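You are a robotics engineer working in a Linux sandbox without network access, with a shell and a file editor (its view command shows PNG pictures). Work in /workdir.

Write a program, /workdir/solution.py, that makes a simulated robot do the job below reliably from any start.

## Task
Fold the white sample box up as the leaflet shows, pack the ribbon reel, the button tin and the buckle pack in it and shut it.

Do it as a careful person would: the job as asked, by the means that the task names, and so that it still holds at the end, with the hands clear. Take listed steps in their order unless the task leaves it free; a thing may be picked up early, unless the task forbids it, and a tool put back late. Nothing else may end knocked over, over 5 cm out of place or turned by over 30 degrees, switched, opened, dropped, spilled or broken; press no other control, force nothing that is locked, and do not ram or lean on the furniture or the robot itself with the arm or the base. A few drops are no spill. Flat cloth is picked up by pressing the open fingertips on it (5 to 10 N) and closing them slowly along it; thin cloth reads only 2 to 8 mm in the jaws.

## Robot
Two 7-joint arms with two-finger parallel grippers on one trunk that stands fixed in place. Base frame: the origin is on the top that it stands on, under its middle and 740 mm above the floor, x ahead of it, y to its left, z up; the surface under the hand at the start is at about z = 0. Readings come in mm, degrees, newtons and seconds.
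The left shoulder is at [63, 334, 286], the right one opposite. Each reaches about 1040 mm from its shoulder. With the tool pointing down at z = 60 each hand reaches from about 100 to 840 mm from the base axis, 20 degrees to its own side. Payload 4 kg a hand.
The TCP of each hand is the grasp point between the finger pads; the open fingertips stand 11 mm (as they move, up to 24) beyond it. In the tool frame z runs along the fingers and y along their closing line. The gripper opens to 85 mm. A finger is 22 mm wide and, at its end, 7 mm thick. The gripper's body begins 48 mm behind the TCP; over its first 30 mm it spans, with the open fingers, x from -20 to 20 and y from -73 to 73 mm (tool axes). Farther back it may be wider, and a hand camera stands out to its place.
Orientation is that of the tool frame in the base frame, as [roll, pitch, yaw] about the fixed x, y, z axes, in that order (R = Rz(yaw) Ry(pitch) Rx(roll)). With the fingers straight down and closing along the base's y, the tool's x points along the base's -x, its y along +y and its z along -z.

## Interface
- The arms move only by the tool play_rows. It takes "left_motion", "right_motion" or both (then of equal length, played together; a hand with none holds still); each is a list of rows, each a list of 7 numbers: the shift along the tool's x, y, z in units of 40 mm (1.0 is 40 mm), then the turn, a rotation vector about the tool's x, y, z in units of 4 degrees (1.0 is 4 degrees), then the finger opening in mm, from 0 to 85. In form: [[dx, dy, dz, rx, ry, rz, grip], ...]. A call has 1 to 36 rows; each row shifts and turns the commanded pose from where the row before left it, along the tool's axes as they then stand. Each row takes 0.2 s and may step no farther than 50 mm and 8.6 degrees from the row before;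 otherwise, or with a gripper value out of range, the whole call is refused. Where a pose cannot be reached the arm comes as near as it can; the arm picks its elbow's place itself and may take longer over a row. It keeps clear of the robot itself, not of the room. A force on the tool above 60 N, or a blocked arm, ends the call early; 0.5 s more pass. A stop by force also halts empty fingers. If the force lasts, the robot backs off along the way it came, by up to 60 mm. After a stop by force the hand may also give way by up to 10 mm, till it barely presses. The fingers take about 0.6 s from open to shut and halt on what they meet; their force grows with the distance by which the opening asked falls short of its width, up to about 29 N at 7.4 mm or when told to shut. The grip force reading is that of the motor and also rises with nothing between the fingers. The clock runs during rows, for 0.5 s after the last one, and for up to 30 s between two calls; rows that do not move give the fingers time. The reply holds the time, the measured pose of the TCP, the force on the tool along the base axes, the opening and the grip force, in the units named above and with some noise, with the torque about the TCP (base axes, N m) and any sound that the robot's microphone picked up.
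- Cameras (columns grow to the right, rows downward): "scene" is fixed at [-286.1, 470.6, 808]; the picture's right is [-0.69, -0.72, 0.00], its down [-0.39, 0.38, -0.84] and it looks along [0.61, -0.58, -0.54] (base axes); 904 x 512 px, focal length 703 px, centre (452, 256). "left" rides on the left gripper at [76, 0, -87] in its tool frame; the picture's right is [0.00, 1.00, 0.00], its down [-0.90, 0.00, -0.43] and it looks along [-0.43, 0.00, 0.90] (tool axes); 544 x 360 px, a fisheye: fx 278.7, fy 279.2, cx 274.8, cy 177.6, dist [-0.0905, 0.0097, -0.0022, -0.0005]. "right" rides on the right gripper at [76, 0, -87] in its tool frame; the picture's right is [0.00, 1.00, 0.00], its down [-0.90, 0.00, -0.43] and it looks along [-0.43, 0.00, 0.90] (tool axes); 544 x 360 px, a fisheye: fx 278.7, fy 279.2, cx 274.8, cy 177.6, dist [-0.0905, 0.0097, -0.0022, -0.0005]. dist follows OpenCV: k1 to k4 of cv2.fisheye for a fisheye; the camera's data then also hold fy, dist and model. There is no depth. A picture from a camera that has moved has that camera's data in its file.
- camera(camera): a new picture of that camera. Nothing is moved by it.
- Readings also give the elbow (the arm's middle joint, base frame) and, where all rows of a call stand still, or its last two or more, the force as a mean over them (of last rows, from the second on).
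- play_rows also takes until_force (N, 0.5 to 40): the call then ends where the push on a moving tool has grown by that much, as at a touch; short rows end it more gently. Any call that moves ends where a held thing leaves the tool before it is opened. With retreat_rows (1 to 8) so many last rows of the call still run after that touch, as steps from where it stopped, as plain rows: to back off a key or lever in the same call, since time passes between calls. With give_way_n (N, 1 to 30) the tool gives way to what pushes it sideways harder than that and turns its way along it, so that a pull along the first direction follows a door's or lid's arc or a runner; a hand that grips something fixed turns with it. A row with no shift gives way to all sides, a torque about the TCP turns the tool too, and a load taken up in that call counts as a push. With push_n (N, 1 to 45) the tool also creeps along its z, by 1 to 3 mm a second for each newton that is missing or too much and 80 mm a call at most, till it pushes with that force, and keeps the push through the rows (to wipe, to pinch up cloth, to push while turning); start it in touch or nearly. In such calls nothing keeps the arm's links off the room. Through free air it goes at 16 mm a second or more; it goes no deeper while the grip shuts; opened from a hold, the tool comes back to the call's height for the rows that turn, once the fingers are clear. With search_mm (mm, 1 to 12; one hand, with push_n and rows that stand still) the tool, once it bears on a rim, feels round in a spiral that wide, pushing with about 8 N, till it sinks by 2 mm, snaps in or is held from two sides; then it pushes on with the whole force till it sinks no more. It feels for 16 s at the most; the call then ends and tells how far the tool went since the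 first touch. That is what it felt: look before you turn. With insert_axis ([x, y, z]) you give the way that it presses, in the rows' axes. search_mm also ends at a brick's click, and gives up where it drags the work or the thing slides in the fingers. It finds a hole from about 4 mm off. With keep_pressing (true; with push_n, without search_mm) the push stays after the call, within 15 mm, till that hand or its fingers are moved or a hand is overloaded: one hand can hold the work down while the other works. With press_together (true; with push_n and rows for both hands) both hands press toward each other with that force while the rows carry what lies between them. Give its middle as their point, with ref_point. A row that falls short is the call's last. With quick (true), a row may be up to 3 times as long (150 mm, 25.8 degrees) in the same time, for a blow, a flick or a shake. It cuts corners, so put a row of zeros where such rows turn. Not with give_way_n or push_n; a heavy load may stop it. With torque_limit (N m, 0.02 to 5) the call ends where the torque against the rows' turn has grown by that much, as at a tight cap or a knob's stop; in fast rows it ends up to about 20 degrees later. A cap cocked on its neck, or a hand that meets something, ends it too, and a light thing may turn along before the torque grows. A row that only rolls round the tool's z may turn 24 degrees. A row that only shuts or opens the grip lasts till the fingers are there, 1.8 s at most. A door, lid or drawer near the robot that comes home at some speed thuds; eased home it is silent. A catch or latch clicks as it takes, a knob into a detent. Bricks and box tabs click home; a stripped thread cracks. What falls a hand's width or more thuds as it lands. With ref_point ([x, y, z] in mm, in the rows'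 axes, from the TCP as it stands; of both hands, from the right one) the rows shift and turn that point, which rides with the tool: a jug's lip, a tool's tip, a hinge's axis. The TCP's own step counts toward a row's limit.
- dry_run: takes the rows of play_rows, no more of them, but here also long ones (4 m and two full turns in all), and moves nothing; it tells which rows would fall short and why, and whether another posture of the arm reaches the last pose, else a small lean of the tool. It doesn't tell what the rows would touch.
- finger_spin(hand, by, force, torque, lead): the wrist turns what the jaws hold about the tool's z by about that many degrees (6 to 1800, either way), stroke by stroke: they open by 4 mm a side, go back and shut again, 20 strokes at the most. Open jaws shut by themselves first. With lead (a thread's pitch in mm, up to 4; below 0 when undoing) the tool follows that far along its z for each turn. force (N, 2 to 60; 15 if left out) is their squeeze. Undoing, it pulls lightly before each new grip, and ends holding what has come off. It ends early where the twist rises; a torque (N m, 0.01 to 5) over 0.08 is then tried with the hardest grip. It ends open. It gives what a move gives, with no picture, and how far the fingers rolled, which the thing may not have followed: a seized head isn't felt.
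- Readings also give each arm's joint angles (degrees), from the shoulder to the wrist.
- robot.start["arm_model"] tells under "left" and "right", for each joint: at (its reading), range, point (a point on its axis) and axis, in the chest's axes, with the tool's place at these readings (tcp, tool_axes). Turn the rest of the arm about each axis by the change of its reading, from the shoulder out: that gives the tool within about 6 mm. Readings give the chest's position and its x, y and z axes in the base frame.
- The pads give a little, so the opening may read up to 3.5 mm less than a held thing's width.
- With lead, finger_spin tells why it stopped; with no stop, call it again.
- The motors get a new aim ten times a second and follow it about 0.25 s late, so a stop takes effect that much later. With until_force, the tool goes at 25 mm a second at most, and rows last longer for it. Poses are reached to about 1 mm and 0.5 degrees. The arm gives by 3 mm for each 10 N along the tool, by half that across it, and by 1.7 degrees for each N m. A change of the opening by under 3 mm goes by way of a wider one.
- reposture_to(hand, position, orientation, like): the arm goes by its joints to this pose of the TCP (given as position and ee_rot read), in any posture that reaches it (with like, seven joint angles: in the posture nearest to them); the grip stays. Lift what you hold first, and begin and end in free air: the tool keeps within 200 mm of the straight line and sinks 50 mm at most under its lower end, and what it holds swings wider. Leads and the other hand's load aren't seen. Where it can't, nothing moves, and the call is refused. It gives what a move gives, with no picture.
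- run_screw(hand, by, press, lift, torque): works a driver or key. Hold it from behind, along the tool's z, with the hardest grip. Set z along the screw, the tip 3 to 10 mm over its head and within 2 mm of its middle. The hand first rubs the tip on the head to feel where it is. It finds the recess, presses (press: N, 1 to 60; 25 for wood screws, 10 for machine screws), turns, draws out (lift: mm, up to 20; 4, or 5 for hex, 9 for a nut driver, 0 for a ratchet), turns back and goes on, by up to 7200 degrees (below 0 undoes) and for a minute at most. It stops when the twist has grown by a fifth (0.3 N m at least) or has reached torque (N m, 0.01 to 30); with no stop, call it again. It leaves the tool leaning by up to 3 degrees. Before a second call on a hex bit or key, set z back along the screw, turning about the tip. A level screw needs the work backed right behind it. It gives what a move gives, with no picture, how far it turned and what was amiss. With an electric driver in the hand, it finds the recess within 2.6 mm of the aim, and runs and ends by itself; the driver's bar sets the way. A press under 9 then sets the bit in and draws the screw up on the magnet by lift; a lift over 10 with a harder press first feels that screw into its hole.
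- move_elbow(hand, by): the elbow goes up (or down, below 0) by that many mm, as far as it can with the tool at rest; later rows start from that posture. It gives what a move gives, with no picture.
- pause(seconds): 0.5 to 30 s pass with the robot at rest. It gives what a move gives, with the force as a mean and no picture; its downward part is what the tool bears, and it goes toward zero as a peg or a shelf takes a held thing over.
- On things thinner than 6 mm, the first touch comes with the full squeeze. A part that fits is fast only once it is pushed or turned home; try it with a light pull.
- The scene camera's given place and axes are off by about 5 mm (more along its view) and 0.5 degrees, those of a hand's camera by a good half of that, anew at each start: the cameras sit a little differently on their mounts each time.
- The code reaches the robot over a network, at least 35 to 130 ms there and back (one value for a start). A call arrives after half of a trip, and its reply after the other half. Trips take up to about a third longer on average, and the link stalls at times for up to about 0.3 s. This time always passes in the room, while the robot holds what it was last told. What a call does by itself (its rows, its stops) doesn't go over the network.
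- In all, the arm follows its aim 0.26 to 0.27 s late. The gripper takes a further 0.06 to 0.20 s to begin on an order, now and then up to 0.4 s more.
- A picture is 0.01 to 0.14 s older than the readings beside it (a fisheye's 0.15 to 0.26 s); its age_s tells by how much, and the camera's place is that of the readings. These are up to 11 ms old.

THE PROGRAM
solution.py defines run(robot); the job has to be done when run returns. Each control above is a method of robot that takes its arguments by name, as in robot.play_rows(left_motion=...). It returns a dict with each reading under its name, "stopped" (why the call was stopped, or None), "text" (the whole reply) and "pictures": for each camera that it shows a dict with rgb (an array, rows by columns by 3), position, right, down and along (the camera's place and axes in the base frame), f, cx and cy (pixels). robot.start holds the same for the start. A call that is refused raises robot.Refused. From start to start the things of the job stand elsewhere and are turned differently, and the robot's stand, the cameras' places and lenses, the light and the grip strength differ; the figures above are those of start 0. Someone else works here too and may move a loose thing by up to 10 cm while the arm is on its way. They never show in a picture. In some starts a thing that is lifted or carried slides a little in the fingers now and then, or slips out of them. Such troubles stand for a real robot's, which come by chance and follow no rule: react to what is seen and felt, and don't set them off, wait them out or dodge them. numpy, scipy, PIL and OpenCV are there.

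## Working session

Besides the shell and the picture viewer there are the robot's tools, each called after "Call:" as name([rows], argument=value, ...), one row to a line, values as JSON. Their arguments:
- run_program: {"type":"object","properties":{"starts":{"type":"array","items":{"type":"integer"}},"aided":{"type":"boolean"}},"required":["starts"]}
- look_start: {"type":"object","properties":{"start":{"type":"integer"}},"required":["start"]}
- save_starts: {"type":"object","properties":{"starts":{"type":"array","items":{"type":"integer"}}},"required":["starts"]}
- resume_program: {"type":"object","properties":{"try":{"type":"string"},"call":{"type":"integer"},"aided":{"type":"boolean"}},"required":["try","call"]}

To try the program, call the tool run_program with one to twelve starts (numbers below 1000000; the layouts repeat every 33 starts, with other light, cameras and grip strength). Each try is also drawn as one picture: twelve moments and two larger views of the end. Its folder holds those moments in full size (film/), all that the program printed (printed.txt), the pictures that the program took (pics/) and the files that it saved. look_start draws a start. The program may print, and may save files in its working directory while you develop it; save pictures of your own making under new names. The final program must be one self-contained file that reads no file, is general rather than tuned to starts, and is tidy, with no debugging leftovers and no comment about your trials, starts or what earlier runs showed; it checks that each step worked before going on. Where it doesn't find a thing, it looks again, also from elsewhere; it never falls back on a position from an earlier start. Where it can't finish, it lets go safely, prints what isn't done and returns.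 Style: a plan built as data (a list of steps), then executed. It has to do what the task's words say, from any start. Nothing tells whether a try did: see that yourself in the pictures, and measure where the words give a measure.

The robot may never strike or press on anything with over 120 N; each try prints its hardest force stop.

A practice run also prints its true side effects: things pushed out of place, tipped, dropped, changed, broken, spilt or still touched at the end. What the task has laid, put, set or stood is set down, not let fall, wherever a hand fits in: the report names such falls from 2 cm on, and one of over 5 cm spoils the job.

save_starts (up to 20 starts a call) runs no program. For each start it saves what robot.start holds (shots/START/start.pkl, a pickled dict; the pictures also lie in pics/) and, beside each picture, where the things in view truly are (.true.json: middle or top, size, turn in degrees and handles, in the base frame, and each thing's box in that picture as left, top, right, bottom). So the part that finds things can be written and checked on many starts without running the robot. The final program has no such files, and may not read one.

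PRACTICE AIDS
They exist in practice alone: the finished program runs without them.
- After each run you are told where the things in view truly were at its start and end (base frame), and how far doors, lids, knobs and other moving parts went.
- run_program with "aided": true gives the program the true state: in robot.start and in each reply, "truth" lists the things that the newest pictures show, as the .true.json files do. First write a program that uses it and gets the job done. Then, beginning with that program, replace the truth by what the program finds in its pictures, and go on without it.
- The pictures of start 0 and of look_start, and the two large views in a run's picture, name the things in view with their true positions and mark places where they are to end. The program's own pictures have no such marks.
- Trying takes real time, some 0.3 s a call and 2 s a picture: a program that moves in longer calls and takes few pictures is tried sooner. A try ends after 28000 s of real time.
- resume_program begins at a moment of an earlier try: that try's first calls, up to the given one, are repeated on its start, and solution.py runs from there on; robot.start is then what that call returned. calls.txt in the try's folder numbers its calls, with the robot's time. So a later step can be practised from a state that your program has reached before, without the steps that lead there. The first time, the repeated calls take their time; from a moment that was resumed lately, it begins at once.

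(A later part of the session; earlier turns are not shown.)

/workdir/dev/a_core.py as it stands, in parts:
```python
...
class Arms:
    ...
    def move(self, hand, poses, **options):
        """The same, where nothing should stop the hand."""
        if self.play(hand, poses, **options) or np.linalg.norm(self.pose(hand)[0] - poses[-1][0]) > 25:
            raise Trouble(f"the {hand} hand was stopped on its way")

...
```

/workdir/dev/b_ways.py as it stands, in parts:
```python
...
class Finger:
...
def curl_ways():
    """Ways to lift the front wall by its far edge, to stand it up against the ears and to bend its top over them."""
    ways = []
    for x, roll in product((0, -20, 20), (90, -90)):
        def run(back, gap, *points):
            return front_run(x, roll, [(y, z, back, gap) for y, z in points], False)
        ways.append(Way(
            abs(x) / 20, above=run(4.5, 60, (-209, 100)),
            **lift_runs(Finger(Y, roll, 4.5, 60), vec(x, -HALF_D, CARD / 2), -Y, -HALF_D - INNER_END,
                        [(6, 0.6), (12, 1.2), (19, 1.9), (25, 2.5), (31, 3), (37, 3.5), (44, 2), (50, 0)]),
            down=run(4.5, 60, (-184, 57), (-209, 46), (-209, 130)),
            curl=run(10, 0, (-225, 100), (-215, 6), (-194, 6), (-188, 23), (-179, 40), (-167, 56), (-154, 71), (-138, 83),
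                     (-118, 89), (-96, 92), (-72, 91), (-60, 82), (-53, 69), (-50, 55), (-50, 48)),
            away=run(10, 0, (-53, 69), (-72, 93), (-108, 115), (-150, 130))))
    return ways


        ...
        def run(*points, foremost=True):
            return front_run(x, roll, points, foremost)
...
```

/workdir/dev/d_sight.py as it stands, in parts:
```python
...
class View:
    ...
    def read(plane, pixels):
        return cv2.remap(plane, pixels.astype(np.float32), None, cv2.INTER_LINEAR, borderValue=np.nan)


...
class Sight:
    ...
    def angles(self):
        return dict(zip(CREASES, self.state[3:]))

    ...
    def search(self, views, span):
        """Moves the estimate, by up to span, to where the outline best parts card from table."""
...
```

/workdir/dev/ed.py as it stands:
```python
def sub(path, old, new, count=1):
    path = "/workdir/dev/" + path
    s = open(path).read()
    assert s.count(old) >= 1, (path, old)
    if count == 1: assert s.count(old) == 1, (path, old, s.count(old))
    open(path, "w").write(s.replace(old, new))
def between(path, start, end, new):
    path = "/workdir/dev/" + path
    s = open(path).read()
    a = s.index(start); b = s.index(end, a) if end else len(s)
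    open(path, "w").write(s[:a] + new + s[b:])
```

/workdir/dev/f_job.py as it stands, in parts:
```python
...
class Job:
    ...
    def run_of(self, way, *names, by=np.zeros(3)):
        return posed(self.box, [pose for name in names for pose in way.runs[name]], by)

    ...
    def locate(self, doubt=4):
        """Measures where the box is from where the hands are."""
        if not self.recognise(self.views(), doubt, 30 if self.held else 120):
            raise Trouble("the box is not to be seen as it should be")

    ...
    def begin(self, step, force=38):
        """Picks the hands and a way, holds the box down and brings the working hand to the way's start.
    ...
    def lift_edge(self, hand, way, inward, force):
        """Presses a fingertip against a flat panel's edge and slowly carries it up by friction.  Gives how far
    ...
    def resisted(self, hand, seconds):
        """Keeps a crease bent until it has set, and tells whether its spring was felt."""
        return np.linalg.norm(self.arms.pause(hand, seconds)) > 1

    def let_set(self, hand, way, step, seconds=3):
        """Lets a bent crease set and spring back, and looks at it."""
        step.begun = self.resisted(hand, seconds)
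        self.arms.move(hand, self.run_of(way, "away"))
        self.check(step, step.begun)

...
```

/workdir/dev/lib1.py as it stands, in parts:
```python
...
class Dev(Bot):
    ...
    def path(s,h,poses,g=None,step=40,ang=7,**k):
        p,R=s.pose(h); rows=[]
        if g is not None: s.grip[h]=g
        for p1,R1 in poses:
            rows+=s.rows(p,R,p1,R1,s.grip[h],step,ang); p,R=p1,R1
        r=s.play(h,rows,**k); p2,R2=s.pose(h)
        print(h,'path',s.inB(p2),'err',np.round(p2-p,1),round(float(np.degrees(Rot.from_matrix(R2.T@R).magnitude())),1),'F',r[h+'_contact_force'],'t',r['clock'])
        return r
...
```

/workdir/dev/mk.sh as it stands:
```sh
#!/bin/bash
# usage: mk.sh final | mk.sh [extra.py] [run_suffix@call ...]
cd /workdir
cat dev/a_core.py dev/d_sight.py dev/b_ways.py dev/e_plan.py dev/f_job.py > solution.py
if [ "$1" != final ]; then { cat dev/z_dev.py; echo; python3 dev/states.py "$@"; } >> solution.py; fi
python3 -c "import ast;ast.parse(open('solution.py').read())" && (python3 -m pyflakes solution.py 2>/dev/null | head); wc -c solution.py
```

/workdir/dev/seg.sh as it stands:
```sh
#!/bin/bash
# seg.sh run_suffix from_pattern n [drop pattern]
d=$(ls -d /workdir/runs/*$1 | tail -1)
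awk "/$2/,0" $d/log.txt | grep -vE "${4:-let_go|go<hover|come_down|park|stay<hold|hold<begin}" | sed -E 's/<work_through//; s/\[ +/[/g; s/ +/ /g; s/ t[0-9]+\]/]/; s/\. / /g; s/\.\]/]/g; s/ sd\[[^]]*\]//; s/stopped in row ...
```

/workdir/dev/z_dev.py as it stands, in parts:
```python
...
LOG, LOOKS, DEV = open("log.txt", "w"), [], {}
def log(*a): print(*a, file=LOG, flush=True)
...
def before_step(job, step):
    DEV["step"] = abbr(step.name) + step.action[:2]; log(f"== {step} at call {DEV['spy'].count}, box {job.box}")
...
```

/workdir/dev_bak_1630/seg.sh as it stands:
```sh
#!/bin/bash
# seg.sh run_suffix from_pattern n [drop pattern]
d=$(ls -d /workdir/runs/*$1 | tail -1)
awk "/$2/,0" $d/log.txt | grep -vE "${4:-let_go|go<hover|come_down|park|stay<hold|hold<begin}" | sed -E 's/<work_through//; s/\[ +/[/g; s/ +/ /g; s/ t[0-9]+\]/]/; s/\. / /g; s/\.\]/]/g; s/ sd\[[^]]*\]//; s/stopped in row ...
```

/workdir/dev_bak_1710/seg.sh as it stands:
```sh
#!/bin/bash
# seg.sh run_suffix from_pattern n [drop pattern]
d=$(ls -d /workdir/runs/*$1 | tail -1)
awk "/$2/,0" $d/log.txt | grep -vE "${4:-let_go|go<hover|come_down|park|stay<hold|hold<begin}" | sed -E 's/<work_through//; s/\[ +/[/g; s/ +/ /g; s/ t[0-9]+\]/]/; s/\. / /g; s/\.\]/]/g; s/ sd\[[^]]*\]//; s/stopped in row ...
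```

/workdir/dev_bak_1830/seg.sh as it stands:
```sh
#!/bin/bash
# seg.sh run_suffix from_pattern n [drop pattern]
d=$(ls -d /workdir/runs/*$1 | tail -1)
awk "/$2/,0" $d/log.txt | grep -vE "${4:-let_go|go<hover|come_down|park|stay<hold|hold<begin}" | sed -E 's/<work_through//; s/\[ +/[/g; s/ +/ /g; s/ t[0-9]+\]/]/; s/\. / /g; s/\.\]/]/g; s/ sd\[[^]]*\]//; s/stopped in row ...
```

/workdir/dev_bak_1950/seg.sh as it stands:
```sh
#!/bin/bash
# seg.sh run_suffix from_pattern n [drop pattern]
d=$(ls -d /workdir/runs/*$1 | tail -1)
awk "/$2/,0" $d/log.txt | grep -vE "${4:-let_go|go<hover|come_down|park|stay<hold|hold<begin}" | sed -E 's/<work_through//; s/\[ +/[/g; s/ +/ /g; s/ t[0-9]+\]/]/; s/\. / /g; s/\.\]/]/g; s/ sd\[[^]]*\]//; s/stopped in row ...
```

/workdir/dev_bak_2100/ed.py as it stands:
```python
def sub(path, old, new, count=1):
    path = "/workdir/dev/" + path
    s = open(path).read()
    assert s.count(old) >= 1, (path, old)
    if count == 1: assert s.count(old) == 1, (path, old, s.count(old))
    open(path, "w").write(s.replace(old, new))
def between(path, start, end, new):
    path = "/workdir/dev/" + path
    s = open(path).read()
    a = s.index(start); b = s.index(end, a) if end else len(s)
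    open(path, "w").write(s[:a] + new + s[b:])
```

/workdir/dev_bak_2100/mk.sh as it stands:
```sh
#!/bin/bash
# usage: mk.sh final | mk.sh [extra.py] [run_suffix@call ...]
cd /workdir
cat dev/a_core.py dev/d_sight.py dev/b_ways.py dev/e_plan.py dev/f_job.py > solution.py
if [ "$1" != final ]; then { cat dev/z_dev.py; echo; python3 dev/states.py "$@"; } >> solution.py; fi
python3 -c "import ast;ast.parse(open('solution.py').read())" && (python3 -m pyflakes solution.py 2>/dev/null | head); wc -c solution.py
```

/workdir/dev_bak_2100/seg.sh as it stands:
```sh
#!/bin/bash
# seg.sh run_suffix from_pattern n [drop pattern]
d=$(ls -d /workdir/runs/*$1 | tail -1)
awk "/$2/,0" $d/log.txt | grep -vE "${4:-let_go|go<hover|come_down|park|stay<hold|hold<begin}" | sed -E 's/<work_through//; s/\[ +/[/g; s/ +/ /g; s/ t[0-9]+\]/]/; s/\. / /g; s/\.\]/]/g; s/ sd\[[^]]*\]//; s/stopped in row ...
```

```bash
cd /workdir && cat > tmp/cs2.py <<'EOF'
import re,glob,sys
rows=[]
for d in sorted(glob.glob('runs/0[89][0-9]_start*')+glob.glob('runs/07[6-9]_start*')):
    try: L=open(d+'/log.txt').read().split('\n')
    except: continue
    st={}; sec=False; pre=None; err=''
    for l in L:
        if l.startswith('=='): sec=l.startswith('== curl')
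        old=dict(st)
        for k,v in re.findall(r' (front|top|inner|ls|rs|lfe|rfe)=(-?\d+)',l): st[k]=int(v)
        if not sec: continue
        m=re.search(r'ERR\[(.*?)\]',l)
        if m: err=m[1]
        f=lambda s,*k:'/'.join(str(s.get(x,0)) for x in k)
        m=re.search(r'move<curl ([LR])\[(.*?)\] F\[(.*?)\]',l)
        if m and float(m[2].split()[1])>-70: pre=f"{m[1]} pre {f(old,'front','top','inner')} s{f(old,'ls','rs')} e{f(old,'lfe','rfe')} | end [{' '.join(m[2].split())}] F[{' '.join(m[3].split())}] {f(st,'front','top','inner')} s{f(st,'ls','rs')} e{f(st,'lfe','rfe')}"
        if 'move<let_set' in l and pre: rows.append((st.get('inner',0),f"{d[5:].replace('_start','.')} {pre} -> {f(st,'front','top','inner')} s{f(st,'ls','rs')}")); pre=None
for r in sorted(rows): print(r[1])
EOF
python3 tmp/cs2.py | awk 'NR%3==0 || NR>45' | tail -48; grep -nE "^(HALF|WALL|CARD|EAR|INNER|LID|FLAP)|^PANELS" -A0 dev/a_core.py; sed -n '/^def make_panels/,/^PANELS/p' dev/a_core.py | head -50
```

```text
079.40 R pre 16/8/0 s88/87 e84/82 | end [-1.1 -51.3 76.8] F[-1.1 -1.4 5.7] 91/80/13 s88/87 e96/96 -> 50/46/1 s88/87
079.88 R pre 13/13/1 s86/89 e79/82 | end [0.6 -55.6 71.] F[0.9 0.5 5.8] 91/93/11 s90/89 e94/94 -> 50/53/1 s90/89
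080.41 R pre 14/14/1 s87/87 e80/81 | end [5. -53.3 73.6] F[1. 0.3 3.9] 90/88/12 s89/89 e94/94 -> 49/51/1 s89/89
080.53 R pre 15/10/1 s86/86 e82/80 | end [1.8 -51.9 76.5] F[1. 1.3 4.4] 90/83/12 s88/88 e95/95 -> 49/47/1 s88/88
082.51 L pre 16/10/1 s87/86 e81/80 | end [-0.5 -52.5 77.6] F[-0.1 0.3 5.1] 88/82/12 s87/88 e94/94 -> 48/47/1 s87/88
082.59 R pre 16/7/1 s88/86 e83/81 | end [1. -53.8 76.2] F[0.6 -1.9 5.3] 91/81/13 s88/88 e96/97 -> 50/46/1 s88/88
083.63 L pre 14/11/1 s90/88 e85/82 | end [-0.4 -52.6 73.6] F[-1. -0.2 5.] 90/87/12 s90/88 e90/94 -> 50/50/1 s90/88
083.68 R pre 15/11/1 s88/87 e82/80 | end [-19.9 -49.6 75.2] F[0.1 -0.3 4.9] 91/83/13 s88/87 e96/96 -> 50/47/1 s88/89
083.71 R pre 15/12/1 s87/87 e83/82 | end [-0.1 -50.7 75.4] F[1.5 -0.3 6.4] 91/83/13 s88/87 e96/96 -> 50/47/1 s88/89
085.75 L pre 15/9/0 s86/86 e81/86 | end [2.2 -52.1 77.4] F[-0.7 0.6 3.7] 90/81/13 s88/86 e96/94 -> 49/46/1 s88/88
085.82 R pre 16/10/1 s85/88 e79/82 | end [-0.3 -52.9 76.2] F[1.7 -0.2 4.7] 90/82/13 s88/88 e96/96 -> 50/46/1 s88/88
085.93 L pre 16/8/1 s86/87 e80/82 | end [0.3 -51.2 75.6] F[0.1 -0.2 6.4] 91/82/13 s88/87 e97/97 -> 50/47/1 s88/89
086.81 R pre 16/9/1 s85/86 e83/81 | end [0.3 -51.3 75.4] F[0.9 -0.2 5.4] 90/84/12 s88/88 e95/95 -> 50/48/1 s88/88
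086.89 L pre 15/10/1 s87/87 e83/81 | end [-2.1 -54. 74.1] F[-2.2 1.4 4.3] 90/87/12 s89/89 e93/94 -> 50/50/1 s89/89
080.45 L pre 12/14/0 s88/89 e81/81 | end [-1.7 -53.3 71.7] F[-0. -1.5 4.4] 91/90/12 s88/89 e94/94 -> 50/52/2 s88/89
080.56 L pre 11/16/0 s90/88 e82/82 | end [0.6 -53.3 76.3] F[0.2 1.4 4.9] 89/84/12 s90/88 e92/94 -> 49/48/2 s90/88
085.78 L pre 15/11/1 s88/88 e81/81 | end [-0.8 -52.6 74.6] F[0.5 -1.3 7.4] 91/83/14 s88/88 e96/96 -> 50/47/2 s88/89
086.77 L pre 16/8/1 s87/87 e82/81 | end [-20.2 -53.3 72.5] F[-0.4 0.3 4.8] 90/90/11 s89/89 e94/94 -> 50/51/2 s89/89
086.96 L pre 12/17/1 s87/88 e81/82 | end [0.1 -51.9 73.] F[0.9 -1.1 4.5] 91/86/13 s89/88 e95/95 -> 50/50/2 s89/88
086.98 R pre 10/18/0 s84/86 e82/82 | end [1.3 -54.9 73.7] F[0.3 -0.1 4.5] 91/87/12 s89/89 e95/95 -> 50/50/2 s89/89
079.37 R pre 15/12/0 s88/87 e82/82 | end [0.1 -52. 75.2] F[-0.2 -4.3 9.] 91/81/15 s88/87 e98/98 -> 50/47/4 s88/89
080.64 L pre 14/13/0 s89/87 e82/80 | end [18.9 -51.8 74.9] F[1.2 -1.7 6.4] 91/81/15 s89/87 e97/97 -> 50/46/4 s89/89
083.91 L pre 15/9/0 s89/88 e83/82 | end [0.7 -52.5 74.9] F[-0.5 -3.2 8.2] 91/81/16 s89/88 e97/97 -> 50/47/4 s89/88
082.39 R pre 17/8/1 s88/86 e82/81 | end [-0.5 -53.5 77.8] F[-1.4 -3.3 8.7] 91/75/18 s88/86 e98/98 -> 50/43/6 s88/88
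083.74 R pre 17/7/1 s88/86 e84/81 | end [2.1 -52.1 74.1] F[-0. -2.6 9.5] 91/80/19 s88/88 e97/98 -> 50/46/8 s88/88
080.48 R pre 15/11/1 s87/86 e82/81 | end [0.7 -52.2 76.8] F[1. -4.2 8.4] 91/73/21 s87/86 e98/98 -> 50/42/9 s87/86
083.66 L pre 16/8/1 s87/86 e82/81 | end [-0.1 -53. 74.] F[-1.6 -3.5 10.3] 91/79/21 s87/88 e97/97 -> 50/46/9 s87/88
086.83 R pre 16/6/1 s86/84 e82/79 | end [2.1 -50.2 78.] F[-0.6 -1.5 8.2] 91/64/29 s86/84 e98/98 -> 50/36/14 s86/84
082.57 R pre 17/9/1 s88/87 e82/81 | end [-0.1 -52. 75.2] F[1.2 -4. 9.6] 91/65/34 s86/87 e97/97 -> 50/36/17 s86/87
085.87 L pre 17/5/1 s88/84 e82/87 | end [-3.3 -53.8 77.1] F[-2.4 -4.4 11.1] 91/63/33 s85/84 e99/98 -> 50/35/17 s85/86
082.48 R pre 16/8/1 s86/88 e81/82 | end [-1.6 -50.6 76.1] F[-0.3 -3.4 9.9] 91/57/41 s86/85 e98/100 -> 50/31/22 s86/85
086.95 L pre 16/9/1 s88/85 e81/81 | end [1. -54.5 76.7] F[0.8 -3.5 11.6] 91/46/54 s84/83 e99/97 -> 50/25/30 s84/83
085.83 R pre 11/6/-2 s85/84 e82/79 | end [3.3 -50.7 69.9] F[0.2 -0.8 6.2] 91/42/71 s85/84 e95/94 -> 50/23/39 s85/84
127:CARD = 3.0
128:HALF_W, HALF_D, WALL = 96.5, 86.6, 51.0
129:EAR_Y, LID_HALF_W, LID_Y, FLAP_Y = 83.2, 92.1, 137.6, 300.5
--
159:PANELS = blank_panels()
```

```bash
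cd /workdir && cat > tmp/cs3.py <<'EOF'
import re,glob,sys
rows=[]
for d in sorted(glob.glob('runs/0[89][0-9]_start*')+glob.glob('runs/1*_start*')):
    if d[5:8]<sys.argv[1]: continue
    try: L=open(d+'/log.txt').read().split('\n')
    except: continue
    st={}; sec=False; pre=None; first=None; out=''; mx={}
    f=lambda s,*k:'/'.join(str(s.get(x,0)) for x in k)
    for l in L:
        if l.startswith('=='):
            sec=l.startswith('== curl')
            if l.startswith('== tuck') and not out: out=f"fold s{f(st,'ls','rs')}"
            if sec and not first: first=f"ears s{f(st,'ls','rs')} e{f(st,'lfe','rfe')} max{f(mx,'lfe','rfe')} b{f(st,'lbe','rbe')}"
        old=dict(st)
        for k,v in re.findall(r' (front|top|inner|ls|rs|lfe|rfe|lbe|rbe)=(-?\d+)',l): st[k]=int(v); mx[k]=max(mx.get(k,0),int(v))
        if not sec: continue
        m=re.search(r'move<curl ([LR])\[(.*?)\] F\[(.*?)\]',l)
        if m and float(m[2].split()[1])>-70: pre=f"pre {f(old,'front','top')} s{f(old,'ls','rs')} e{f(old,'lfe','rfe')} | F{float(m[3].split()[2]):.0f} s{f(st,'ls','rs')} e{f(st,'lfe','rfe')}"
        if 'move<let_set' in l and pre: rows.append((st.get('inner',0),f"{d[5:].replace('_start','.')} {out} {first} {pre} -> {f(st,'front','top','inner')}")); pre=None
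for r in sorted(rows): print(r[1])
EOF
python3 tmp/cs3.py 085; sed -n 127,160p dev/a_core.py; grep "^==" runs/086_start95/log.txt | head -12
```

```text
085.77 fold s92/90 ears s86/88 e81/83 max144/146 b87/86 pre 0/7 s86/88 e81/83 | F0 s86/88 e81/83 -> 0/7/-2
085.75 fold s90/92 ears s88/86 e81/86 max141/151 b91/89 pre 15/9 s86/86 e81/86 | F4 s88/86 e96/94 -> 49/46/1
085.76 fold s91/91 ears s87/88 e84/82 max148/146 b88/89 pre 14/13 s87/88 e84/82 | F5 s89/88 e95/95 -> 50/49/1
085.80 fold s92/90 ears s91/90 e84/87 max148/153 b86/86 pre 15/11 s89/90 e84/87 | F5 s89/90 e91/90 -> 50/51/1
085.82 fold s91/90 ears s85/90 e79/82 max140/144 b90/86 pre 16/10 s85/88 e79/82 | F5 s88/88 e96/96 -> 50/46/1
085.86 fold s91/90 ears s86/88 e84/81 max148/142 b88/87 pre 16/7 s86/86 e84/81 | F4 s89/89 e93/93 -> 49/51/1
085.88 fold s91/91 ears s88/88 e83/80 max146/141 b88/89 pre 13/12 s88/88 e83/80 | F6 s88/88 e95/95 -> 50/47/1
085.93 fold s90/90 ears s88/87 e80/82 max142/144 b88/85 pre 16/8 s86/87 e80/82 | F6 s88/87 e97/97 -> 50/47/1
085.97 fold s92/90 ears s88/90 e86/83 max152/146 b90/88 pre 15/12 s88/88 e86/83 | F6 s88/88 e90/93 -> 50/51/1
086.79 fold s90/91 ears s86/90 e80/82 max142/145 b87/88 pre 16/8 s86/88 e80/82 | F5 s89/88 e96/96 -> 50/49/1
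086.81 fold s92/92 ears s85/88 e83/81 max146/141 b88/88 pre 16/9 s85/86 e83/81 | F5 s88/88 e95/95 -> 50/48/1
086.84 fold s90/91 ears s92/88 e82/82 max144/144 b86/88 pre 14/18 s89/88 e82/82 | F4 s89/88 e93/94 -> 49/48/1
086.85 fold s90/91 ears s88/90 e84/83 max148/147 b90/87 pre 15/11 s88/88 e84/83 | F4 s88/88 e92/92 -> 49/51/1
086.89 fold s90/92 ears s87/90 e83/81 max146/143 b88/88 pre 15/10 s87/87 e83/81 | F4 s89/89 e93/94 -> 50/50/1
086.90 fold s90/91 ears s89/90 e84/83 max148/147 b88/90 pre 17/7 s89/88 e84/83 | F4 s89/88 e94/95 -> 50/48/1
086.94 fold s91/91 ears s87/87 e81/81 max142/143 b90/89 pre 16/8 s87/87 e81/81 | F6 s87/87 e96/96 -> 50/48/1
085.78 fold s91/92 ears s88/89 e81/81 max143/143 b89/86 pre 15/11 s88/88 e81/81 | F7 s88/88 e96/96 -> 50/47/2
086.77 fold s92/90 ears s87/90 e82/81 max145/142 b87/87 pre 16/8 s87/87 e82/81 | F5 s89/89 e94/94 -> 50/51/2
086.96 fold s89/90 ears s87/90 e81/82 max144/146 b85/88 pre 12/17 s87/88 e81/82 | F4 s89/88 e95/95 -> 50/50/2
086.98 fold s89/91 ears s84/86 e82/82 max145/144 b89/86 pre 10/18 s84/86 e82/82 | F4 s89/89 e95/95 -> 50/50/2
086.83 fold s91/91 ears s86/86 e82/79 max143/139 b88/90 pre 16/6 s86/84 e82/79 | F8 s86/84 e98/98 -> 50/36/14
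085.87 fold s90/91 ears s88/84 e82/87 max144/154 b86/85 pre 17/5 s88/84 e82/87 | F11 s85/84 e99/98 -> 50/35/17
086.95 fold s90/85 ears s88/85 e81/81 max143/146 b88/86 pre 16/9 s88/85 e81/81 | F12 s84/83 e99/97 -> 50/25/30
085.83 fold s92/89 ears s85/86 e82/79 max145/140 b91/88 pre 11/6 s85/84 e82/79 | F6 s85/84 e95/94 -> 50/23/39
CARD = 3.0
HALF_W, HALF_D, WALL = 96.5, 86.6, 51.0
EAR_Y, LID_HALF_W, LID_Y, FLAP_Y = 83.2, 92.1, 137.6, 300.5
TOP_Y, INNER_Y, INNER_END = -137.6, -144.4, -192.3


def blank_panels():
    """name: (parent, point of the crease, direction from the crease into the panel, outline), as cut."""
    panels = {
        "floor": (None, None, None, both_sides((HALF_W, -HALF_D), (HALF_W, HALF_D))),
        "front": ("floor", -HALF_D * Y, -Y, both_sides((HALF_W, TOP_Y), (HALF_W, -HALF_D))),
        "top": ("front", TOP_Y * Y, -Y, both_sides((92.5, INNER_Y), (92.5, TOP_Y))),
        "inner": ("top", INNER_Y * Y, -Y, both_sides((90, INNER_END), (93.8, INNER_Y))),
        "back": ("floor", HALF_D * Y, Y, both_sides((95, HALF_D), (95, LID_Y))),
        "lid": ("back", LID_Y * Y, Y, both_sides((LID_HALF_W, LID_Y), (LID_HALF_W, FLAP_Y))),
        "flap": ("lid", FLAP_Y * Y, Y, both_sides((88, FLAP_Y), (75.5, 343.3))),
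    }
    for s, hand in ((-1, "left"), (1, "right")):
        def mirrored(*points, ys=1):
            return [(s * x, ys * y) for x, y in points]
        panels[hand + " side"] = ("floor", s * HALF_W * X, s * X,
                                  mirrored((HALF_W, -EAR_Y), (147.3, -EAR_Y), (147.3, EAR_Y), (HALF_W, EAR_Y)))
        panels[hand + " wing"] = ("lid", s * LID_HALF_W * X + 231 * Y, s * X,
                                  mirrored((LID_HALF_W, 142), (103, 147), (118, 163), (128, 180), (134.7, 193),
                                           (134.7, 277.5), (LID_HALF_W, 295)))
        for ys, end in ((-1, "front"), (1, "back")):
            panels[f"{hand} {end} ear"] = (hand + " side", ys * EAR_Y * Y, ys * Y,
                                           mirrored((98.5, EAR_Y), (145.4, EAR_Y), (145.4, 123), (135.7, 141.3),
                                                    (98.5, 141.3), ys=ys))
    return {name: (*p[:3], np.array(p[3], float)) for name, p in panels.items()}


PANELS = blank_panels()

== fold: right side at call 17, box [ 520.8 -330.7   11. ]
== slide right [96.5  0.  52. ] [ 520.4 -338.7    9.7]->[ 420.4 -178.7 -150.3] (33)
== fold: left side at call 83, box [ 420.7 -177.7 -150.2]
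== tuck in: left back ear at call 121, box [ 416.5 -180.8 -151.5]
== tuck in: right back ear at call 134, box [ 416.7 -180.7 -151.5]
== tuck in: left front ear at call 146, box [ 417.1 -180.5 -151.6]
== tuck in: right front ear at call 170, box [ 416.7 -177.3 -151.8]
== curl: front at call 183, box [ 416.8 -177.4 -151.8]
== lock: front at call 233, box [ 416.8 -178.5 -151.7]
== lock: front at call 270, box [ 416.1 -177.3 -151.8]
== lock: front at call 318, box [ 415.3 -177.1 -151.8]
== lock: front at call 363, box [ 415.6 -174.5 -152.7]
```

```bash
cd /workdir && cat dev/states.py dev/u_wings.py; python3 - <<'EOF'
import sys; sys.path.insert(0,'/workdir/dev')
from ed import *
sub('b_ways.py', '''(-167, 56), (-154, 71), (-138, 83),
                     (-118, 89), (-96, 92), (-72, 91), (-60, 82), (-53, 69), (-50, 55), (-50, 48)),
            away=run(10, 0, (-53, 69), (-72, 93), (-108, 115), (-150, 130))))''', '''(-167, 56), (-154, 68), (-138, 73),
                     (-118, 74), (-100, 73), (-86, 72), (-77, 68), (-71, 62), (-67, 55), (-67, 47)),
            away=run(10, 0, (-67, 62), (-74, 93), (-108, 115), (-150, 130))))''')
EOF
echo 'DEV["until"] = lambda job, todo: todo[0].stage > 4 or todo[0].troubles > 1' > dev/u_lock.py
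dev/mk.sh dev/u_lock.py 086_start95@183 086_start83@$(grep "== curl" runs/086_start83/log.txt | head -1 | sed -E 's/.*call ([0-9]+).*/\1/') 085_start87@$(grep "== curl" runs/085_start87/log.txt | head -1 | sed -E 's/.*call ([0-9]+).*/\1/'); grep -E "== (curl|lock)" runs/086_start83/log.txt runs/085_start87/log.txt runs/085_start83/log.txt | head
```

```text
import sys, glob, base64
S, extra = {}, ""
for a in sys.argv[1:]:
    if a.endswith(".py"): extra += open(a).read()
    elif "@" in a:
        suf, c = a.split("@"); d = sorted(glob.glob(f"/workdir/runs/*{suf}"))[-1]
        t = [float(l.split()[1]) for l in open(d + "/calls.txt") if l.split()[0] == c][0]
        S[t] = base64.b64encode(open(f"{d}/state{int(c):04d}.pkl", "rb").read()).decode()
print("STATE =", repr(S)); print(extra)
DEV["until"] = lambda job, todo: todo[0].stage > 4 or len(DEV["troubles"]) > 2
486652 solution.py
runs/086_start83/log.txt:== curl: front at call 257, box [323.8  15.8   9.1]
runs/086_start83/log.txt:== lock: front at call 308, box [321.9  18.4   9.3]
runs/085_start87/log.txt:== curl: front at call 182, box [ 389.4 -135.4  218.2]
runs/085_start87/log.txt:== lock: front at call 222, box [ 387.6 -132.   218. ]
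runs/085_start83/log.txt:== curl: front at call 208, box [318.2  14.3  10.1]
runs/085_start83/log.txt:== lock: front at call 258, box [316.9  16.    9.3]
runs/085_start83/log.txt:== lock: front at call 294, box [317.6  16.3   9.7]
runs/085_start83/log.txt:== lock: front at call 346, box [316.9  15.8   9.4]
runs/085_start83/log.txt:== lock: front at call 392, box [315.   15.6   9.1]
runs/085_start83/log.txt:== lock: front at call 440, box [315.5  17.4   9.2]
```

Call:
resume_program(try="086_start95", call=183, aided=true)

```text
start 95: the program ran to its end; ended at 392 s after 69 calls; force stops 0; side effects: trim box is still touched; picture: runs/087_start95/film.png
truly, at the start (base frame, mm): white sample box middle [521.0, -331.0, 2.0], turned 11.0 degrees; ribbon reel middle [684.0, -570.0, 19.0], turned -46.0 degrees; white sample box inside top [520.0, -329.0, 3.0], turned 11.0 degrees; button tin middle [745.0, -511.0, 18.0], turned -46.0 degrees; buckle pack middle [815.0, -442.0, 18.0], turned -46.0 degrees; sample box leaflet middle [279.0, -523.0, 133.0], turned 118.0 degrees; white sample box left front ear middle [423.0, -465.0, 2.0], turned to -0.0 degrees (shut 90.0, open 0.0); white sample box inner wall middle [553.0, -497.0, 2.0], turned to -0.0 degrees (shut 90.0, open 0.0); white sample box wall top middle [548.0, -469.0, 2.0], turned to -0.0 degrees (shut 90.0, open 0.0); white sample box lid middle [479.0, -116.0, 2.0], turned to -0.0 degrees (shut 90.0, open 0.0); white sample box lid flap middle [459.0, -15.0, 2.0], turned to 0.0 degrees (shut 90.0, open 0.0); white sample box front wall middle [542.0, -441.0, 2.0], turned to -0.0 degrees (shut 90.0, open 0.0); white sample box left lid wing middle [368.0, -134.0, 2.0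], turned to 0.0 degrees (shut 90.0, open 0.0); teal t-shirt middle [549.0, -871.0, 36.0]; white sample box right lid wing middle [588.0, -91.0, 2.0], turned to 0.0 degrees (shut 90.0, open 0.0); white sample box back wall middle [499.0, -221.0, 2.0], turned to -0.0 degrees (shut 90.0, open 0.0)
truly, at the end (base frame, mm): white sample box middle [417.0, -179.0, 1.0], turned -151.0 degrees; ribbon reel middle [684.0, -570.0, 19.0], turned -46.0 degrees; white sample box inside top [418.0, -181.0, 3.0], turned -151.0 degrees; button tin middle [745.0, -511.0, 18.0], turned -46.0 degrees; buckle pack middle [815.0, -442.0, 18.0], turned -46.0 degrees; white sample box right back ear middle [397.0, -287.0, 27.0], turned to 86.2 degrees (shut 90.0, open 0.0); white sample box wall top middle [377.0, -106.0, 53.0], turned to 90.1 degrees (shut 90.0, open 0.0); white sample box right side middle [332.0, -226.0, 27.0], turned to 89.3 degrees (shut 90.0, open 0.0); white sample box back wall middle [470.0, -278.0, 2.0], turned to 0.5 degrees (shut 90.0, open 0.0); white sample box inner wall middle [379.0, -109.0, 27.0], turned to 89.1 degrees (shut 90.0, open 0.0); white sample box front wall middle [375.0, -103.0, 27.0], turned to 89.4 degrees (shut 90.0, open 0.0); white sample box left back ear middle [517.0, -221.0, 27.0], turned to 88.2 degrees (shut 90.0, open 0.0); white sample box left front ear middle [436.0, -74.0, 27.0], turned to 89.6 degrees (shut 90.0, open 0.0); white sample box left side middle [501.0, -133.0, 27.0], turned to 90.1 degrees (shut 90.0, open 0.0); white sample box lid middle [521.0, -372.0, 2.0], turned to -0.5 degrees (shut 90.0, open 0.0); white sample box right lid wing middle [425.0, -428.0, 2.0], turned to 0.1 degrees (shut 90.0, open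 0.0)
truly, parts that move: white sample box left front ear turns from 90 (shut) to 0 (open) degrees: -0 at the start, -69.6 to 142.8 on the way, 89.6 at the end; white sample box inner wall turns from 90 (shut) to 0 (open) degrees: -0 at the start, -1.6 to 110 on the way, 89.1 at the end; white sample box wall top turns from 90 (shut) to 0 (open) degrees: -0 at the start, -0 to 97 on the way, 90.1 at the end; white sample box lid turns from 90 (shut) to 0 (open) degrees: -0 at the start, -0.5 to 0.2 on the way, -0.5 at the end; white sample box lid flap turns from 90 (shut) to 0 (open) degrees: 0 at the start, 0 to 0.1 on the way, 0.1 at the end; white sample box front wall turns from 90 (shut) to 0 (open) degrees: -0 at the start, -0 to 92.4 on the way, 89.4 at the end; white sample box left lid wing turns from 90 (shut) to 0 (open) degrees: 0 at the start, 0 to 0 on the way, 0 at the end; white sample box right lid wing turns from 90 (shut) to 0 (open) degrees: 0 at the start, 0 to 0.1 on the way, 0.1 at the end
calls 252 t391 cpu10 slides 0 maxerr 1.8 short 0
```

```bash
cd /workdir && D='let_go|go<hover|stay<hold|hold<begin|reach<|<reach|raise_el|park|release|search|likeliest|come_down|travel|fit@'; W=190 dev/seg.sh 087_start95 "== curl" 70 "$D"; W=190 dev/seg.sh 086_start98 "== lock" 50 "$D"
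```

```text
== curl: front at call 183, box [416.8 -177.4 -151.8]
 DRY every row is in reach
 [204] move<begin L[0.2 -182.1 120.8] F[-1.4 0.1 0.7] g61 H38 | 
 [207] touch<lift_edge L[-0.2 -172.2 21.5] F[-0 -0.4 0.5] g61 H37 touch | 
 [208] lift_edge<curl L[-0.4 -162.4 20.9] F[-0.4 -3.3 2.4] g62 H37 | 
 [209] lift_edge<curl L[-0.5 -161.5 20.3] F[0.5 -9.9 3.9] g63 H37 | 
 [210] lift_edge<curl L[-0.5 -161.1 20.1] F[-1 -11.5 4.2] g64 H38 | 
 [211] move<lift_edge L[-0.4 -117 103.5] F[0.1 -0.9 -0.2] g61 H37 | inner=-2 top=6
 [212] pause<resisted L[-0.4 -117 103.4] F[0.1 -0.1 0 ] g61 H37 | 
 [213] move<curl L[-1.8 -179.9 152.5] F[0.4 1 0.7] g61 H38 | 
 [218] touch<lift_edge L[0.4 -171 21.3] F[-1.2 0.2 0.6] g61 H38 touch | 
 [219] lift_edge<curl L[1.6 -162.2 20.8] F[-0.1 -5.4 3.8] g62 H37 | 
 [220] lift_edge<curl L[1.6 -161.7 20.6] F[0.1 -7.7 4.1] g62 H37 | 
 [221] move<lift_edge L[0.8 -121.4 102.4] F[0.4 -1.9 -0.8] g61 H38 | inner=8 top=19 front=38 ls=87
 [222] pause<resisted L[0.7 -121.5 102.2] F[0.4 -1.5 -0.7] g61 H37 | 
 [223] move<curl L[1.5 -180.8 151.9] F[-0 0.6 -0.8] g61 H37 | inner=1 top=8 front=16
 [227] move<curl L[-1.6 -71.6 81.9] F[1.1 -12 20.2] g0 H37 | lfe=114 inner=11 top=64 front=92 ls=84 rfe=108 rs=83
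 [228] pause<resisted L[-1.8 -71.1 80.5] F[0.5 -11.2 19.3] g0 H38 | lfe=111 inner=9 top=71 rfe=110 rs=84
 [229] move<let_set L[0 -153 145.4] F[0.1 0.4 0.2] g0 H38 | lfe=83 inner=1 top=38 front=51 rfe=83
 favours 0.95
== lock: front at call 232, box [417.7 -178.4 -152 ]
 [239] move<begin L[2.8 -177.3 130 ] F[0.4 -0.5 0.1] g50 E65/25 H38 | 
 [240] lock L[-3.3 -72 26.7] F[0.4 2.9 1.2] g37 E68/28 H37 | lfe=90 inner=52 top=97 front=88 ls=90 rfe=90 rs=90
 [241] lock L[-0.6 -83.3 27.7] F[-0.6 4.3 2.5] g10 E62/28 H36 | inner=110 top=70
 [242] close<lock L[-0.7 -83.3 27.7] F[-0 4.9 2.9] g10 E64/28 H38 | 
 [243] set_gap<lock L[-0.6 -83.2 27.8] F[0.2 0.5 0 ] g31 E64/28 H38 | inner=104 top=75
 [244] lock L[0.7 -87.1 76.1] F[-0.6 -0.3 0.5] g31 E65/28 H37 | 
 [245] move<lock L[-0.4 -78.4 89.2] F[0.1 0 0.3] g0 E65/28 H38 | 
 [246] touch<lock L[-0.5 -78.4 79 ] F[-0.8 0.1 1 ] g0 E67/28 H37 HEARD click, click touch | inner=98 top=81
 [247] stay<lock L[-0.5 -77.2 77 ] F[0.9 -4.9 18 ] g0 E66/28 H37 | inner=89 top=90 front=91
 [248] lock L[-0.6 -78.3 84.1] F[0.1 0.5 0.3] g0 E71/28 H38 | 
 [249] lock L[0.6 -78.4 125.1] F[-0.2 -0.9 0.8] g0 E66/28 H37 | 
 favours 0.97
== lock: front at call 224, box [481.3 -239 49.7]
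 [230] move<begin R[-0.6 -179.1 133.5] F[1.1 -0 0.3] g50 H37 | 
 [231] lock R[0.9 -71.7 25.1] F[0.4 -5.4 3.8] g35 H37 | lfe=90 inner=51 top=98 front=90 rfe=90
 [232] lock R[0.3 -84 27 ] F[0 -1.4 5.6] g11 H37 | inner=109 top=70
 [233] close<lock R[0.3 -84.3 26.9] F[0.3 -1.3 5.5] g9 H36 | 
 [234] set_gap<lock R[-0.3 -82.9 25.3] F[0.5 -1.2 4.1] g30 H37 | 
 [235] lock R[0.5 -83 73.6] F[0.2 -0.5 -0.6] g30 H36 | 
 [236] move<lock R[0.3 -79.2 88.5] F[-0.2 -0.3 0.1] g0 H36 | 
 [237] touch<lock R[0.1 -78.8 79.9] F[-0.3 0.2 -0.5] g0 H36 touch | 
 [238] stay<lock R[1.3 -81.2 79.1] F[-3.1 1.2 18.7] g0 H36 | 
 [239] lock R[0 -78.4 86.7] F[0.1 -0.3 -0.1] g0 H36 | 
 [240] move<lock R[-44.5 -80.8 88.1] F[-0.6 -0.2 -0.1] g0 H37 | 
 [241] touch<lock R[-44.8 -80.3 79.8] F[0.1 -0.4 0.1] g0 H36 touch | 
 [242] stay<lock R[-43.6 -82.9 79.4] F[-2.8 1.6 19.2] g0 H36 | 
 [243] lock R[-45.3 -81.1 90.1] F[0 0 -0.1] g0 H36 | 
 [244] move<lock R[46.7 -78.8 86.9] F[0.9 -0 0 ] g0 H35 | 
 [245] touch<lock R[46.6 -79.4 79.9] F[-1.2 -0.1 0.9] g0 H36 touch | 
 [246] stay<lock R[47.7 -82.1 79.2] F[-3.2 1.4 18.4] g0 H36 | 
 [247] lock R[46.1 -78.6 85.4] F[0.1 -0.8 -0.6] g0 H36 | 
 [248] lock R[46.4 -80.8 124.3] F[-0 -0.1 -0.6] g0 H35 | 
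 favours 0.83
!! lock: Trouble the tabs have not clicked in
== lock: front at call 263, box [478.4 -235.4 49.8]
 [285] move<begin R[-0.2 -176.1 134.7] F[0.7 0.1 1.1] g50 H36 | inner=107
 [286] lock R[-1.7 -73.2 24.8] F[-1.2 1.5 8 ] g36 H38 | 
 [287] lock R[-0.6 -82.4 26.8] F[-3.2 7.2 10.1] g9 H36 | top=72
 [288] close<lock R[-0.4 -82.4 26.8] F[-4.3 7.6 9.5] g9 H38 | 
 [289] set_gap<lock R[-0.3 -82.7 26.4] F[-0.2 -0.2 -0.3] g30 H37 | inner=105 top=74
 [290] lock R[0.3 -84.8 73.4] F[-0.5 0.1 0 ] g30 H37 | 
 [291] move<lock R[-0 -78.1 87.5] F[-0.5 -0.1 0.1] g0 H38 | 
 [292] touch<lock R[-0.6 -79.1 78.8] F[0.1 -0.3 0.8] g0 H37 HEARD click, click touch | inner=98 top=81
 [293] stay<lock R[-0.4 -79 77.7] F[-4.5 4.2 18.5] g0 H37 | inner=93 top=86
 [294] lock R[-1.6 -78.4 85.2] F[0.1 0.1 0 ] g0 H37 | 
 [295] lock R[-0.6 -78.5 125 ] F[-0.8 -0.1 0.6] g0 H38 | 
 favours 0.00
== fold: flap at call 298, box [482.3 -239.6 49.7]
 [317] move<begin L[-37.7 325.4 47 ] F[0.8 0.6 -0.5] g60 H36 | 
 [321] touch<lift_edge L[-40.9 321.2 21.6] F[-0.5 -0 0.1] g60 H36 touch | 
 [322] lift_edge<fold L[-41.8 313.5 21 ] F[-2.8 6.5 4.1] g60 H36 | 
 [323] lift_edge<fold L[-41.9 312.9 20.6] F[-1.7 11.1 6 ] g61 H35 | 
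 [324] lift_edge<fold L[-41.9 312.9 20.6] F[-2.1 12.6 4.6] g61 H37 | 
 [325] move<lift_edge L[-42.1 294 55.8] F[-1.1 8.5 4.5] g61 H36 | flap=54 box[481 -234 50]
 [326] pause<fold L[-42.1 293.6 56.1] F[-1.9 8 5.3] g61 H36 | 
 [327] move<fold L[-39.1 301.9 65.6] F[0.3 -0 0 ] g60 H37 | flap=26
 [328] move<fold L[-38.8 323.9 25 ] F[0.3 0.1 0.8] g60 H36 | 
 [329] move<fold L[-40.4 275.7 56.6] F[-0.6 3.3 0 ] g36 H36 | flap=107
 [330] move<fold L[-40.4 274.3 56.3] F[0.3 3.2 -0.1] g36 H36 | flap=110
 [331] pause<resisted L[-40.4 274.2 56.3] F[-0.2 3.3 -0.1] g36 H38 | 
 [332] move<let_set L[-40 293.2 90 ] F[0.3 0.5 0.5] g36 H37 | flap=63
 favours 0.95
```

```bash
cd /workdir && cat > dev/u_curl.py <<'EOF'
DEV["until"] = lambda job, todo: todo[0].stage > 4 or todo[0].troubles > 1
def curl(self, step):
    before_step(self, step)
    arms = self.arms
    hand, way = self.begin(step)
    for force in (14, 9, 15, 9):
        if not step.begun:
            self.lift_edge(hand, way, Y, force)
            step.begun = self.resisted(hand, 3)
            self.angles.update(front=17 * step.begun, top=9)
            arms.move(hand, self.run_of(way, "down"))
            self.locate()
    run = self.run_of(way, "curl")
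    arms.move(hand, run[:1] * 3 + run[:7])
    for pose in run[7:]: arms.move(hand, [pose])
    self.let_set(hand, way, step, 4)
Job.curl = curl
EOF
python3 - <<'EOF'
import sys; sys.path.insert(0,'/workdir/dev')
from ed import *
sub('b_ways.py', '''(-154, 68), (-138, 73),
                     (-118, 74), (-100, 73), (-86, 72), (-77, 68), (-71, 62), (-67, 55), (-67, 47)),
            away=run(10, 0, (-67, 62),''', '''(-154, 68), (-138, 76),
                     (-118, 78), (-98, 78), (-83, 77), (-72, 72), (-65, 64), (-61, 55), (-61, 47)),
            away=run(10, 0, (-62, 64),''')
EOF
dev/mk.sh dev/u_curl.py 086_start95@183 086_start83@257 085_start87@182
```

```text
487232 solution.py
```

Call:
resume_program(try="086_start95", call=183, aided=true)

```text
start 95: the program ran to its end; ended at 396 s after 80 calls; force stops 0; side effects: trim box is still touched; picture: runs/088_start95/film.png
truly, at the start (base frame, mm): white sample box middle [521.0, -331.0, 2.0], turned 11.0 degrees; ribbon reel middle [684.0, -570.0, 19.0], turned -46.0 degrees; white sample box inside top [520.0, -329.0, 3.0], turned 11.0 degrees; button tin middle [745.0, -511.0, 18.0], turned -46.0 degrees; buckle pack middle [815.0, -442.0, 18.0], turned -46.0 degrees; sample box leaflet middle [279.0, -523.0, 133.0], turned 118.0 degrees; white sample box left front ear middle [423.0, -465.0, 2.0], turned to -0.0 degrees (shut 90.0, open 0.0); white sample box inner wall middle [553.0, -497.0, 2.0], turned to -0.0 degrees (shut 90.0, open 0.0); white sample box wall top middle [548.0, -469.0, 2.0], turned to -0.0 degrees (shut 90.0, open 0.0); white sample box lid middle [479.0, -116.0, 2.0], turned to -0.0 degrees (shut 90.0, open 0.0); white sample box lid flap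 middle [459.0, -15.0, 2.0], turned to 0.0 degrees (shut 90.0, open 0.0); white sample box front wall middle [542.0, -441.0, 2.0], turned to -0.0 degrees (shut 90.0, open 0.0); white sample box left lid wing middle [368.0, -134.0, 2.0], turned to 0.0 degrees (shut 90.0, open 0.0); teal t-shirt middle [549.0, -871.0, 36.0]; white sample box right lid wing middle [588.0, -91.0, 2.0], turned to 0.0 degrees (shut 90.0, open 0.0); white sample box back wall middle [499.0, -221.0, 2.0], turned to -0.0 degrees (shut 90.0, open 0.0)
truly, at the end (base frame, mm): white sample box middle [417.0, -180.0, 1.0], turned -152.0 degrees; ribbon reel middle [684.0, -570.0, 19.0], turned -46.0 degrees; white sample box inside top [418.0, -182.0, 3.0], turned -152.0 degrees; button tin middle [745.0, -511.0, 18.0], turned -46.0 degrees; buckle pack middle [815.0, -442.0, 18.0], turned -46.0 degrees; white sample box right back ear middle [397.0, -288.0, 27.0], turned to 86.2 degrees (shut 90.0, open 0.0); white sample box wall top middle [377.0, -107.0, 53.0], turned to 89.5 degrees (shut 90.0, open 0.0); white sample box right side middle [332.0, -226.0, 27.0], turned to 89.2 degrees (shut 90.0, open 0.0); white sample box back wall middle [470.0, -279.0, 2.0], turned to 0.5 degrees (shut 90.0, open 0.0); white sample box inner wall middle [379.0, -110.0, 28.0], turned to 89.7 degrees (shut 90.0, open 0.0); white sample box front wall middle [376.0, -104.0, 27.0], turned to 89.4 degrees (shut 90.0, open 0.0); white sample box left back ear middle [517.0, -222.0, 27.0], turned to 88.2 degrees (shut 90.0, open 0.0); white sample box left front ear middle [436.0, -75.0, 27.0], turned to 89.6 degrees (shut 90.0, open 0.0); white sample box left side middle [502.0, -134.0, 27.0], turned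 to 90.1 degrees (shut 90.0, open 0.0); white sample box lid middle [521.0, -373.0, 2.0], turned to -0.5 degrees (shut 90.0, open 0.0); white sample box right lid wing middle [424.0, -429.0, 2.0], turned to 0.1 degrees (shut 90.0, open 0.0)
truly, parts that move: white sample box left front ear turns from 90 (shut) to 0 (open) degrees: -0 at the start, -0 to 113.8 on the way, 89.6 at the end; white sample box inner wall turns from 90 (shut) to 0 (open) degrees: -0 at the start, -1.6 to 110.4 on the way, 89.7 at the end; white sample box wall top turns from 90 (shut) to 0 (open) degrees: -0 at the start, -0 to 96.8 on the way, 89.5 at the end; white sample box lid turns from 90 (shut) to 0 (open) degrees: -0 at the start, -0.5 to -0 on the way, -0.5 at the end; white sample box lid flap turns from 90 (shut) to 0 (open) degrees: 0 at the start, 0 to 0 on the way, 0 at the end; white sample box front wall turns from 90 (shut) to 0 (open) degrees: -0 at the start, -0.1 to 92.4 on the way, 89.4 at the end; white sample box left lid wing turns from 90 (shut) to 0 (open) degrees: 0 at the start, 0 to 0 on the way, 0 at the end; white sample box right lid wing turns from 90 (shut) to 0 (open) degrees: 0 at the start, 0 to 0.1 on the way, 0.1 at the end
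calls 263 t396 cpu9 slides 0 maxerr 2.0 short 0
```

```bash
cd /workdir && D='let_go|go<hover|stay<hold|hold<begin|reach<|<reach|raise_el|park|release|search|likeliest|come_down|travel|fit@|lift_edge'; W=190 dev/seg.sh 088_start95 "== curl" 70 "$D"
```

```text
== curl: front at call 183, box [416.8 -177.4 -151.8]
 DRY every row is in reach
 [205] move<begin L[-0.4 -182.1 120.9] F[-0.4 -0.3 0.6] g61 H38 | 
 [214] pause<resisted L[0.5 -115.8 103 ] F[-0.1 0.2 0.2] g60 E61/32 H37 | 
 [215] move<curl L[-0.5 -181.9 152.2] F[-1.3 0.3 -0.6] g60 H38 | 
 [225] pause<resisted L[1.2 -119.8 103.6] F[0.6 -1.6 -0.3] g60 E61/32 H37 | 
 [226] move<curl L[-0.4 -180.3 152.3] F[-0.5 0.1 -0.7] g60 H38 | inner=1 top=10 front=15
 [230] move<curl L[0.8 -158.1 91.2] F[0.6 -2.5 -0.2] g0 H38 | inner=7 top=21 front=42
 [231] move<curl L[-0.3 -141.6 99.5] F[1.2 -2 0.2] g0 H37 | lfe=83 front=52 ls=85
 [232] move<curl L[0.6 -122.4 101.4] F[-0.2 -2.3 1.2] g0 H36 | lfe=85 front=64 rfe=85 rs=83
 [233] move<curl L[-1 -101.5 101.1] F[1.6 -1.7 0.7] g0 H37 | lfe=88 front=79 rfe=88
 [234] move<curl L[-0.1 -88.6 100.5] F[-0.4 -1.2 1.9] g0 H37 | lfe=89 top=19 front=89 rfe=89
 [235] move<curl L[-0.1 -78.1 96.4] F[-0.4 -4.1 3.2] g0 H38 | lfe=104 inner=9 top=28 front=92 rfe=101
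 [236] move<curl L[-0.4 -69.5 88.4] F[-0 -6.8 3.4] g0 E64/32 H37 | lfe=112 inner=11 top=50 rfe=107
 [237] move<curl L[-0.3 -65.9 83.2] F[0.5 -10.5 12.9] g0 E65/32 H37 | top=63
 [238] move<curl L[-0.3 -65.6 81.7] F[1.6 -21 33.5] g0 E63/32 H36 | lfe=114 inner=18
 [239] pause<resisted L[-0.4 -64.6 79.6] F[1.2 -18.8 30.4] g0 E61/32 H37 | lfe=112 top=69 rfe=110 rs=85
 [240] move<let_set L[2.1 -150.3 140 ] F[-0.7 -0.3 0.2] g0 H38 | lfe=84 inner=7 top=37 front=52 rfe=84
 favours 0.96
== lock: front at call 243, box [417.9 -179.4 -152.1]
 [250] move<begin L[-0.4 -177.5 129 ] F[-0.9 -0.3 0.2] g51 H37 | 
 [251] lock L[0.2 -71.2 26.6] F[-0.5 5.9 -3.6] g37 H38 | lfe=90 inner=51 top=97 front=88 ls=90 rfe=90 rs=90
 [252] lock L[0.8 -83.4 28.2] F[0.3 6.7 2.9] g10 H39 | inner=110 top=70
 [253] close<lock L[0.8 -83.4 28.1] F[0.8 6.7 0.4] g10 H38 | inner=109 top=71
 [254] set_gap<lock L[0.7 -83.3 28.3] F[0 0.2 -0 ] g30 H38 | inner=104 top=75
 [255] lock L[1.4 -87.8 77.5] F[0.6 -0.2 0.4] g30 H38 | 
 [256] move<lock L[0.2 -78.3 87.3] F[0.2 0.1 0.4] g0 H38 | 
 [257] touch<lock L[-0.9 -77.9 79 ] F[0.5 -0.3 -0.3] g0 H38 HEARD click, click touch | inner=98 top=81
 [258] stay<lock L[-0.9 -76.2 75.8] F[0.9 -5 17.5] g0 H37 | inner=90 top=90 front=90
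 [259] lock L[0.1 -76.6 82.5] F[0.4 -0.2 0.3] g0 H37 | 
 [260] lock L[0.4 -77 122.5] F[0.4 -0.5 -1.2] g0 H37 | 
 favours 0.94
```

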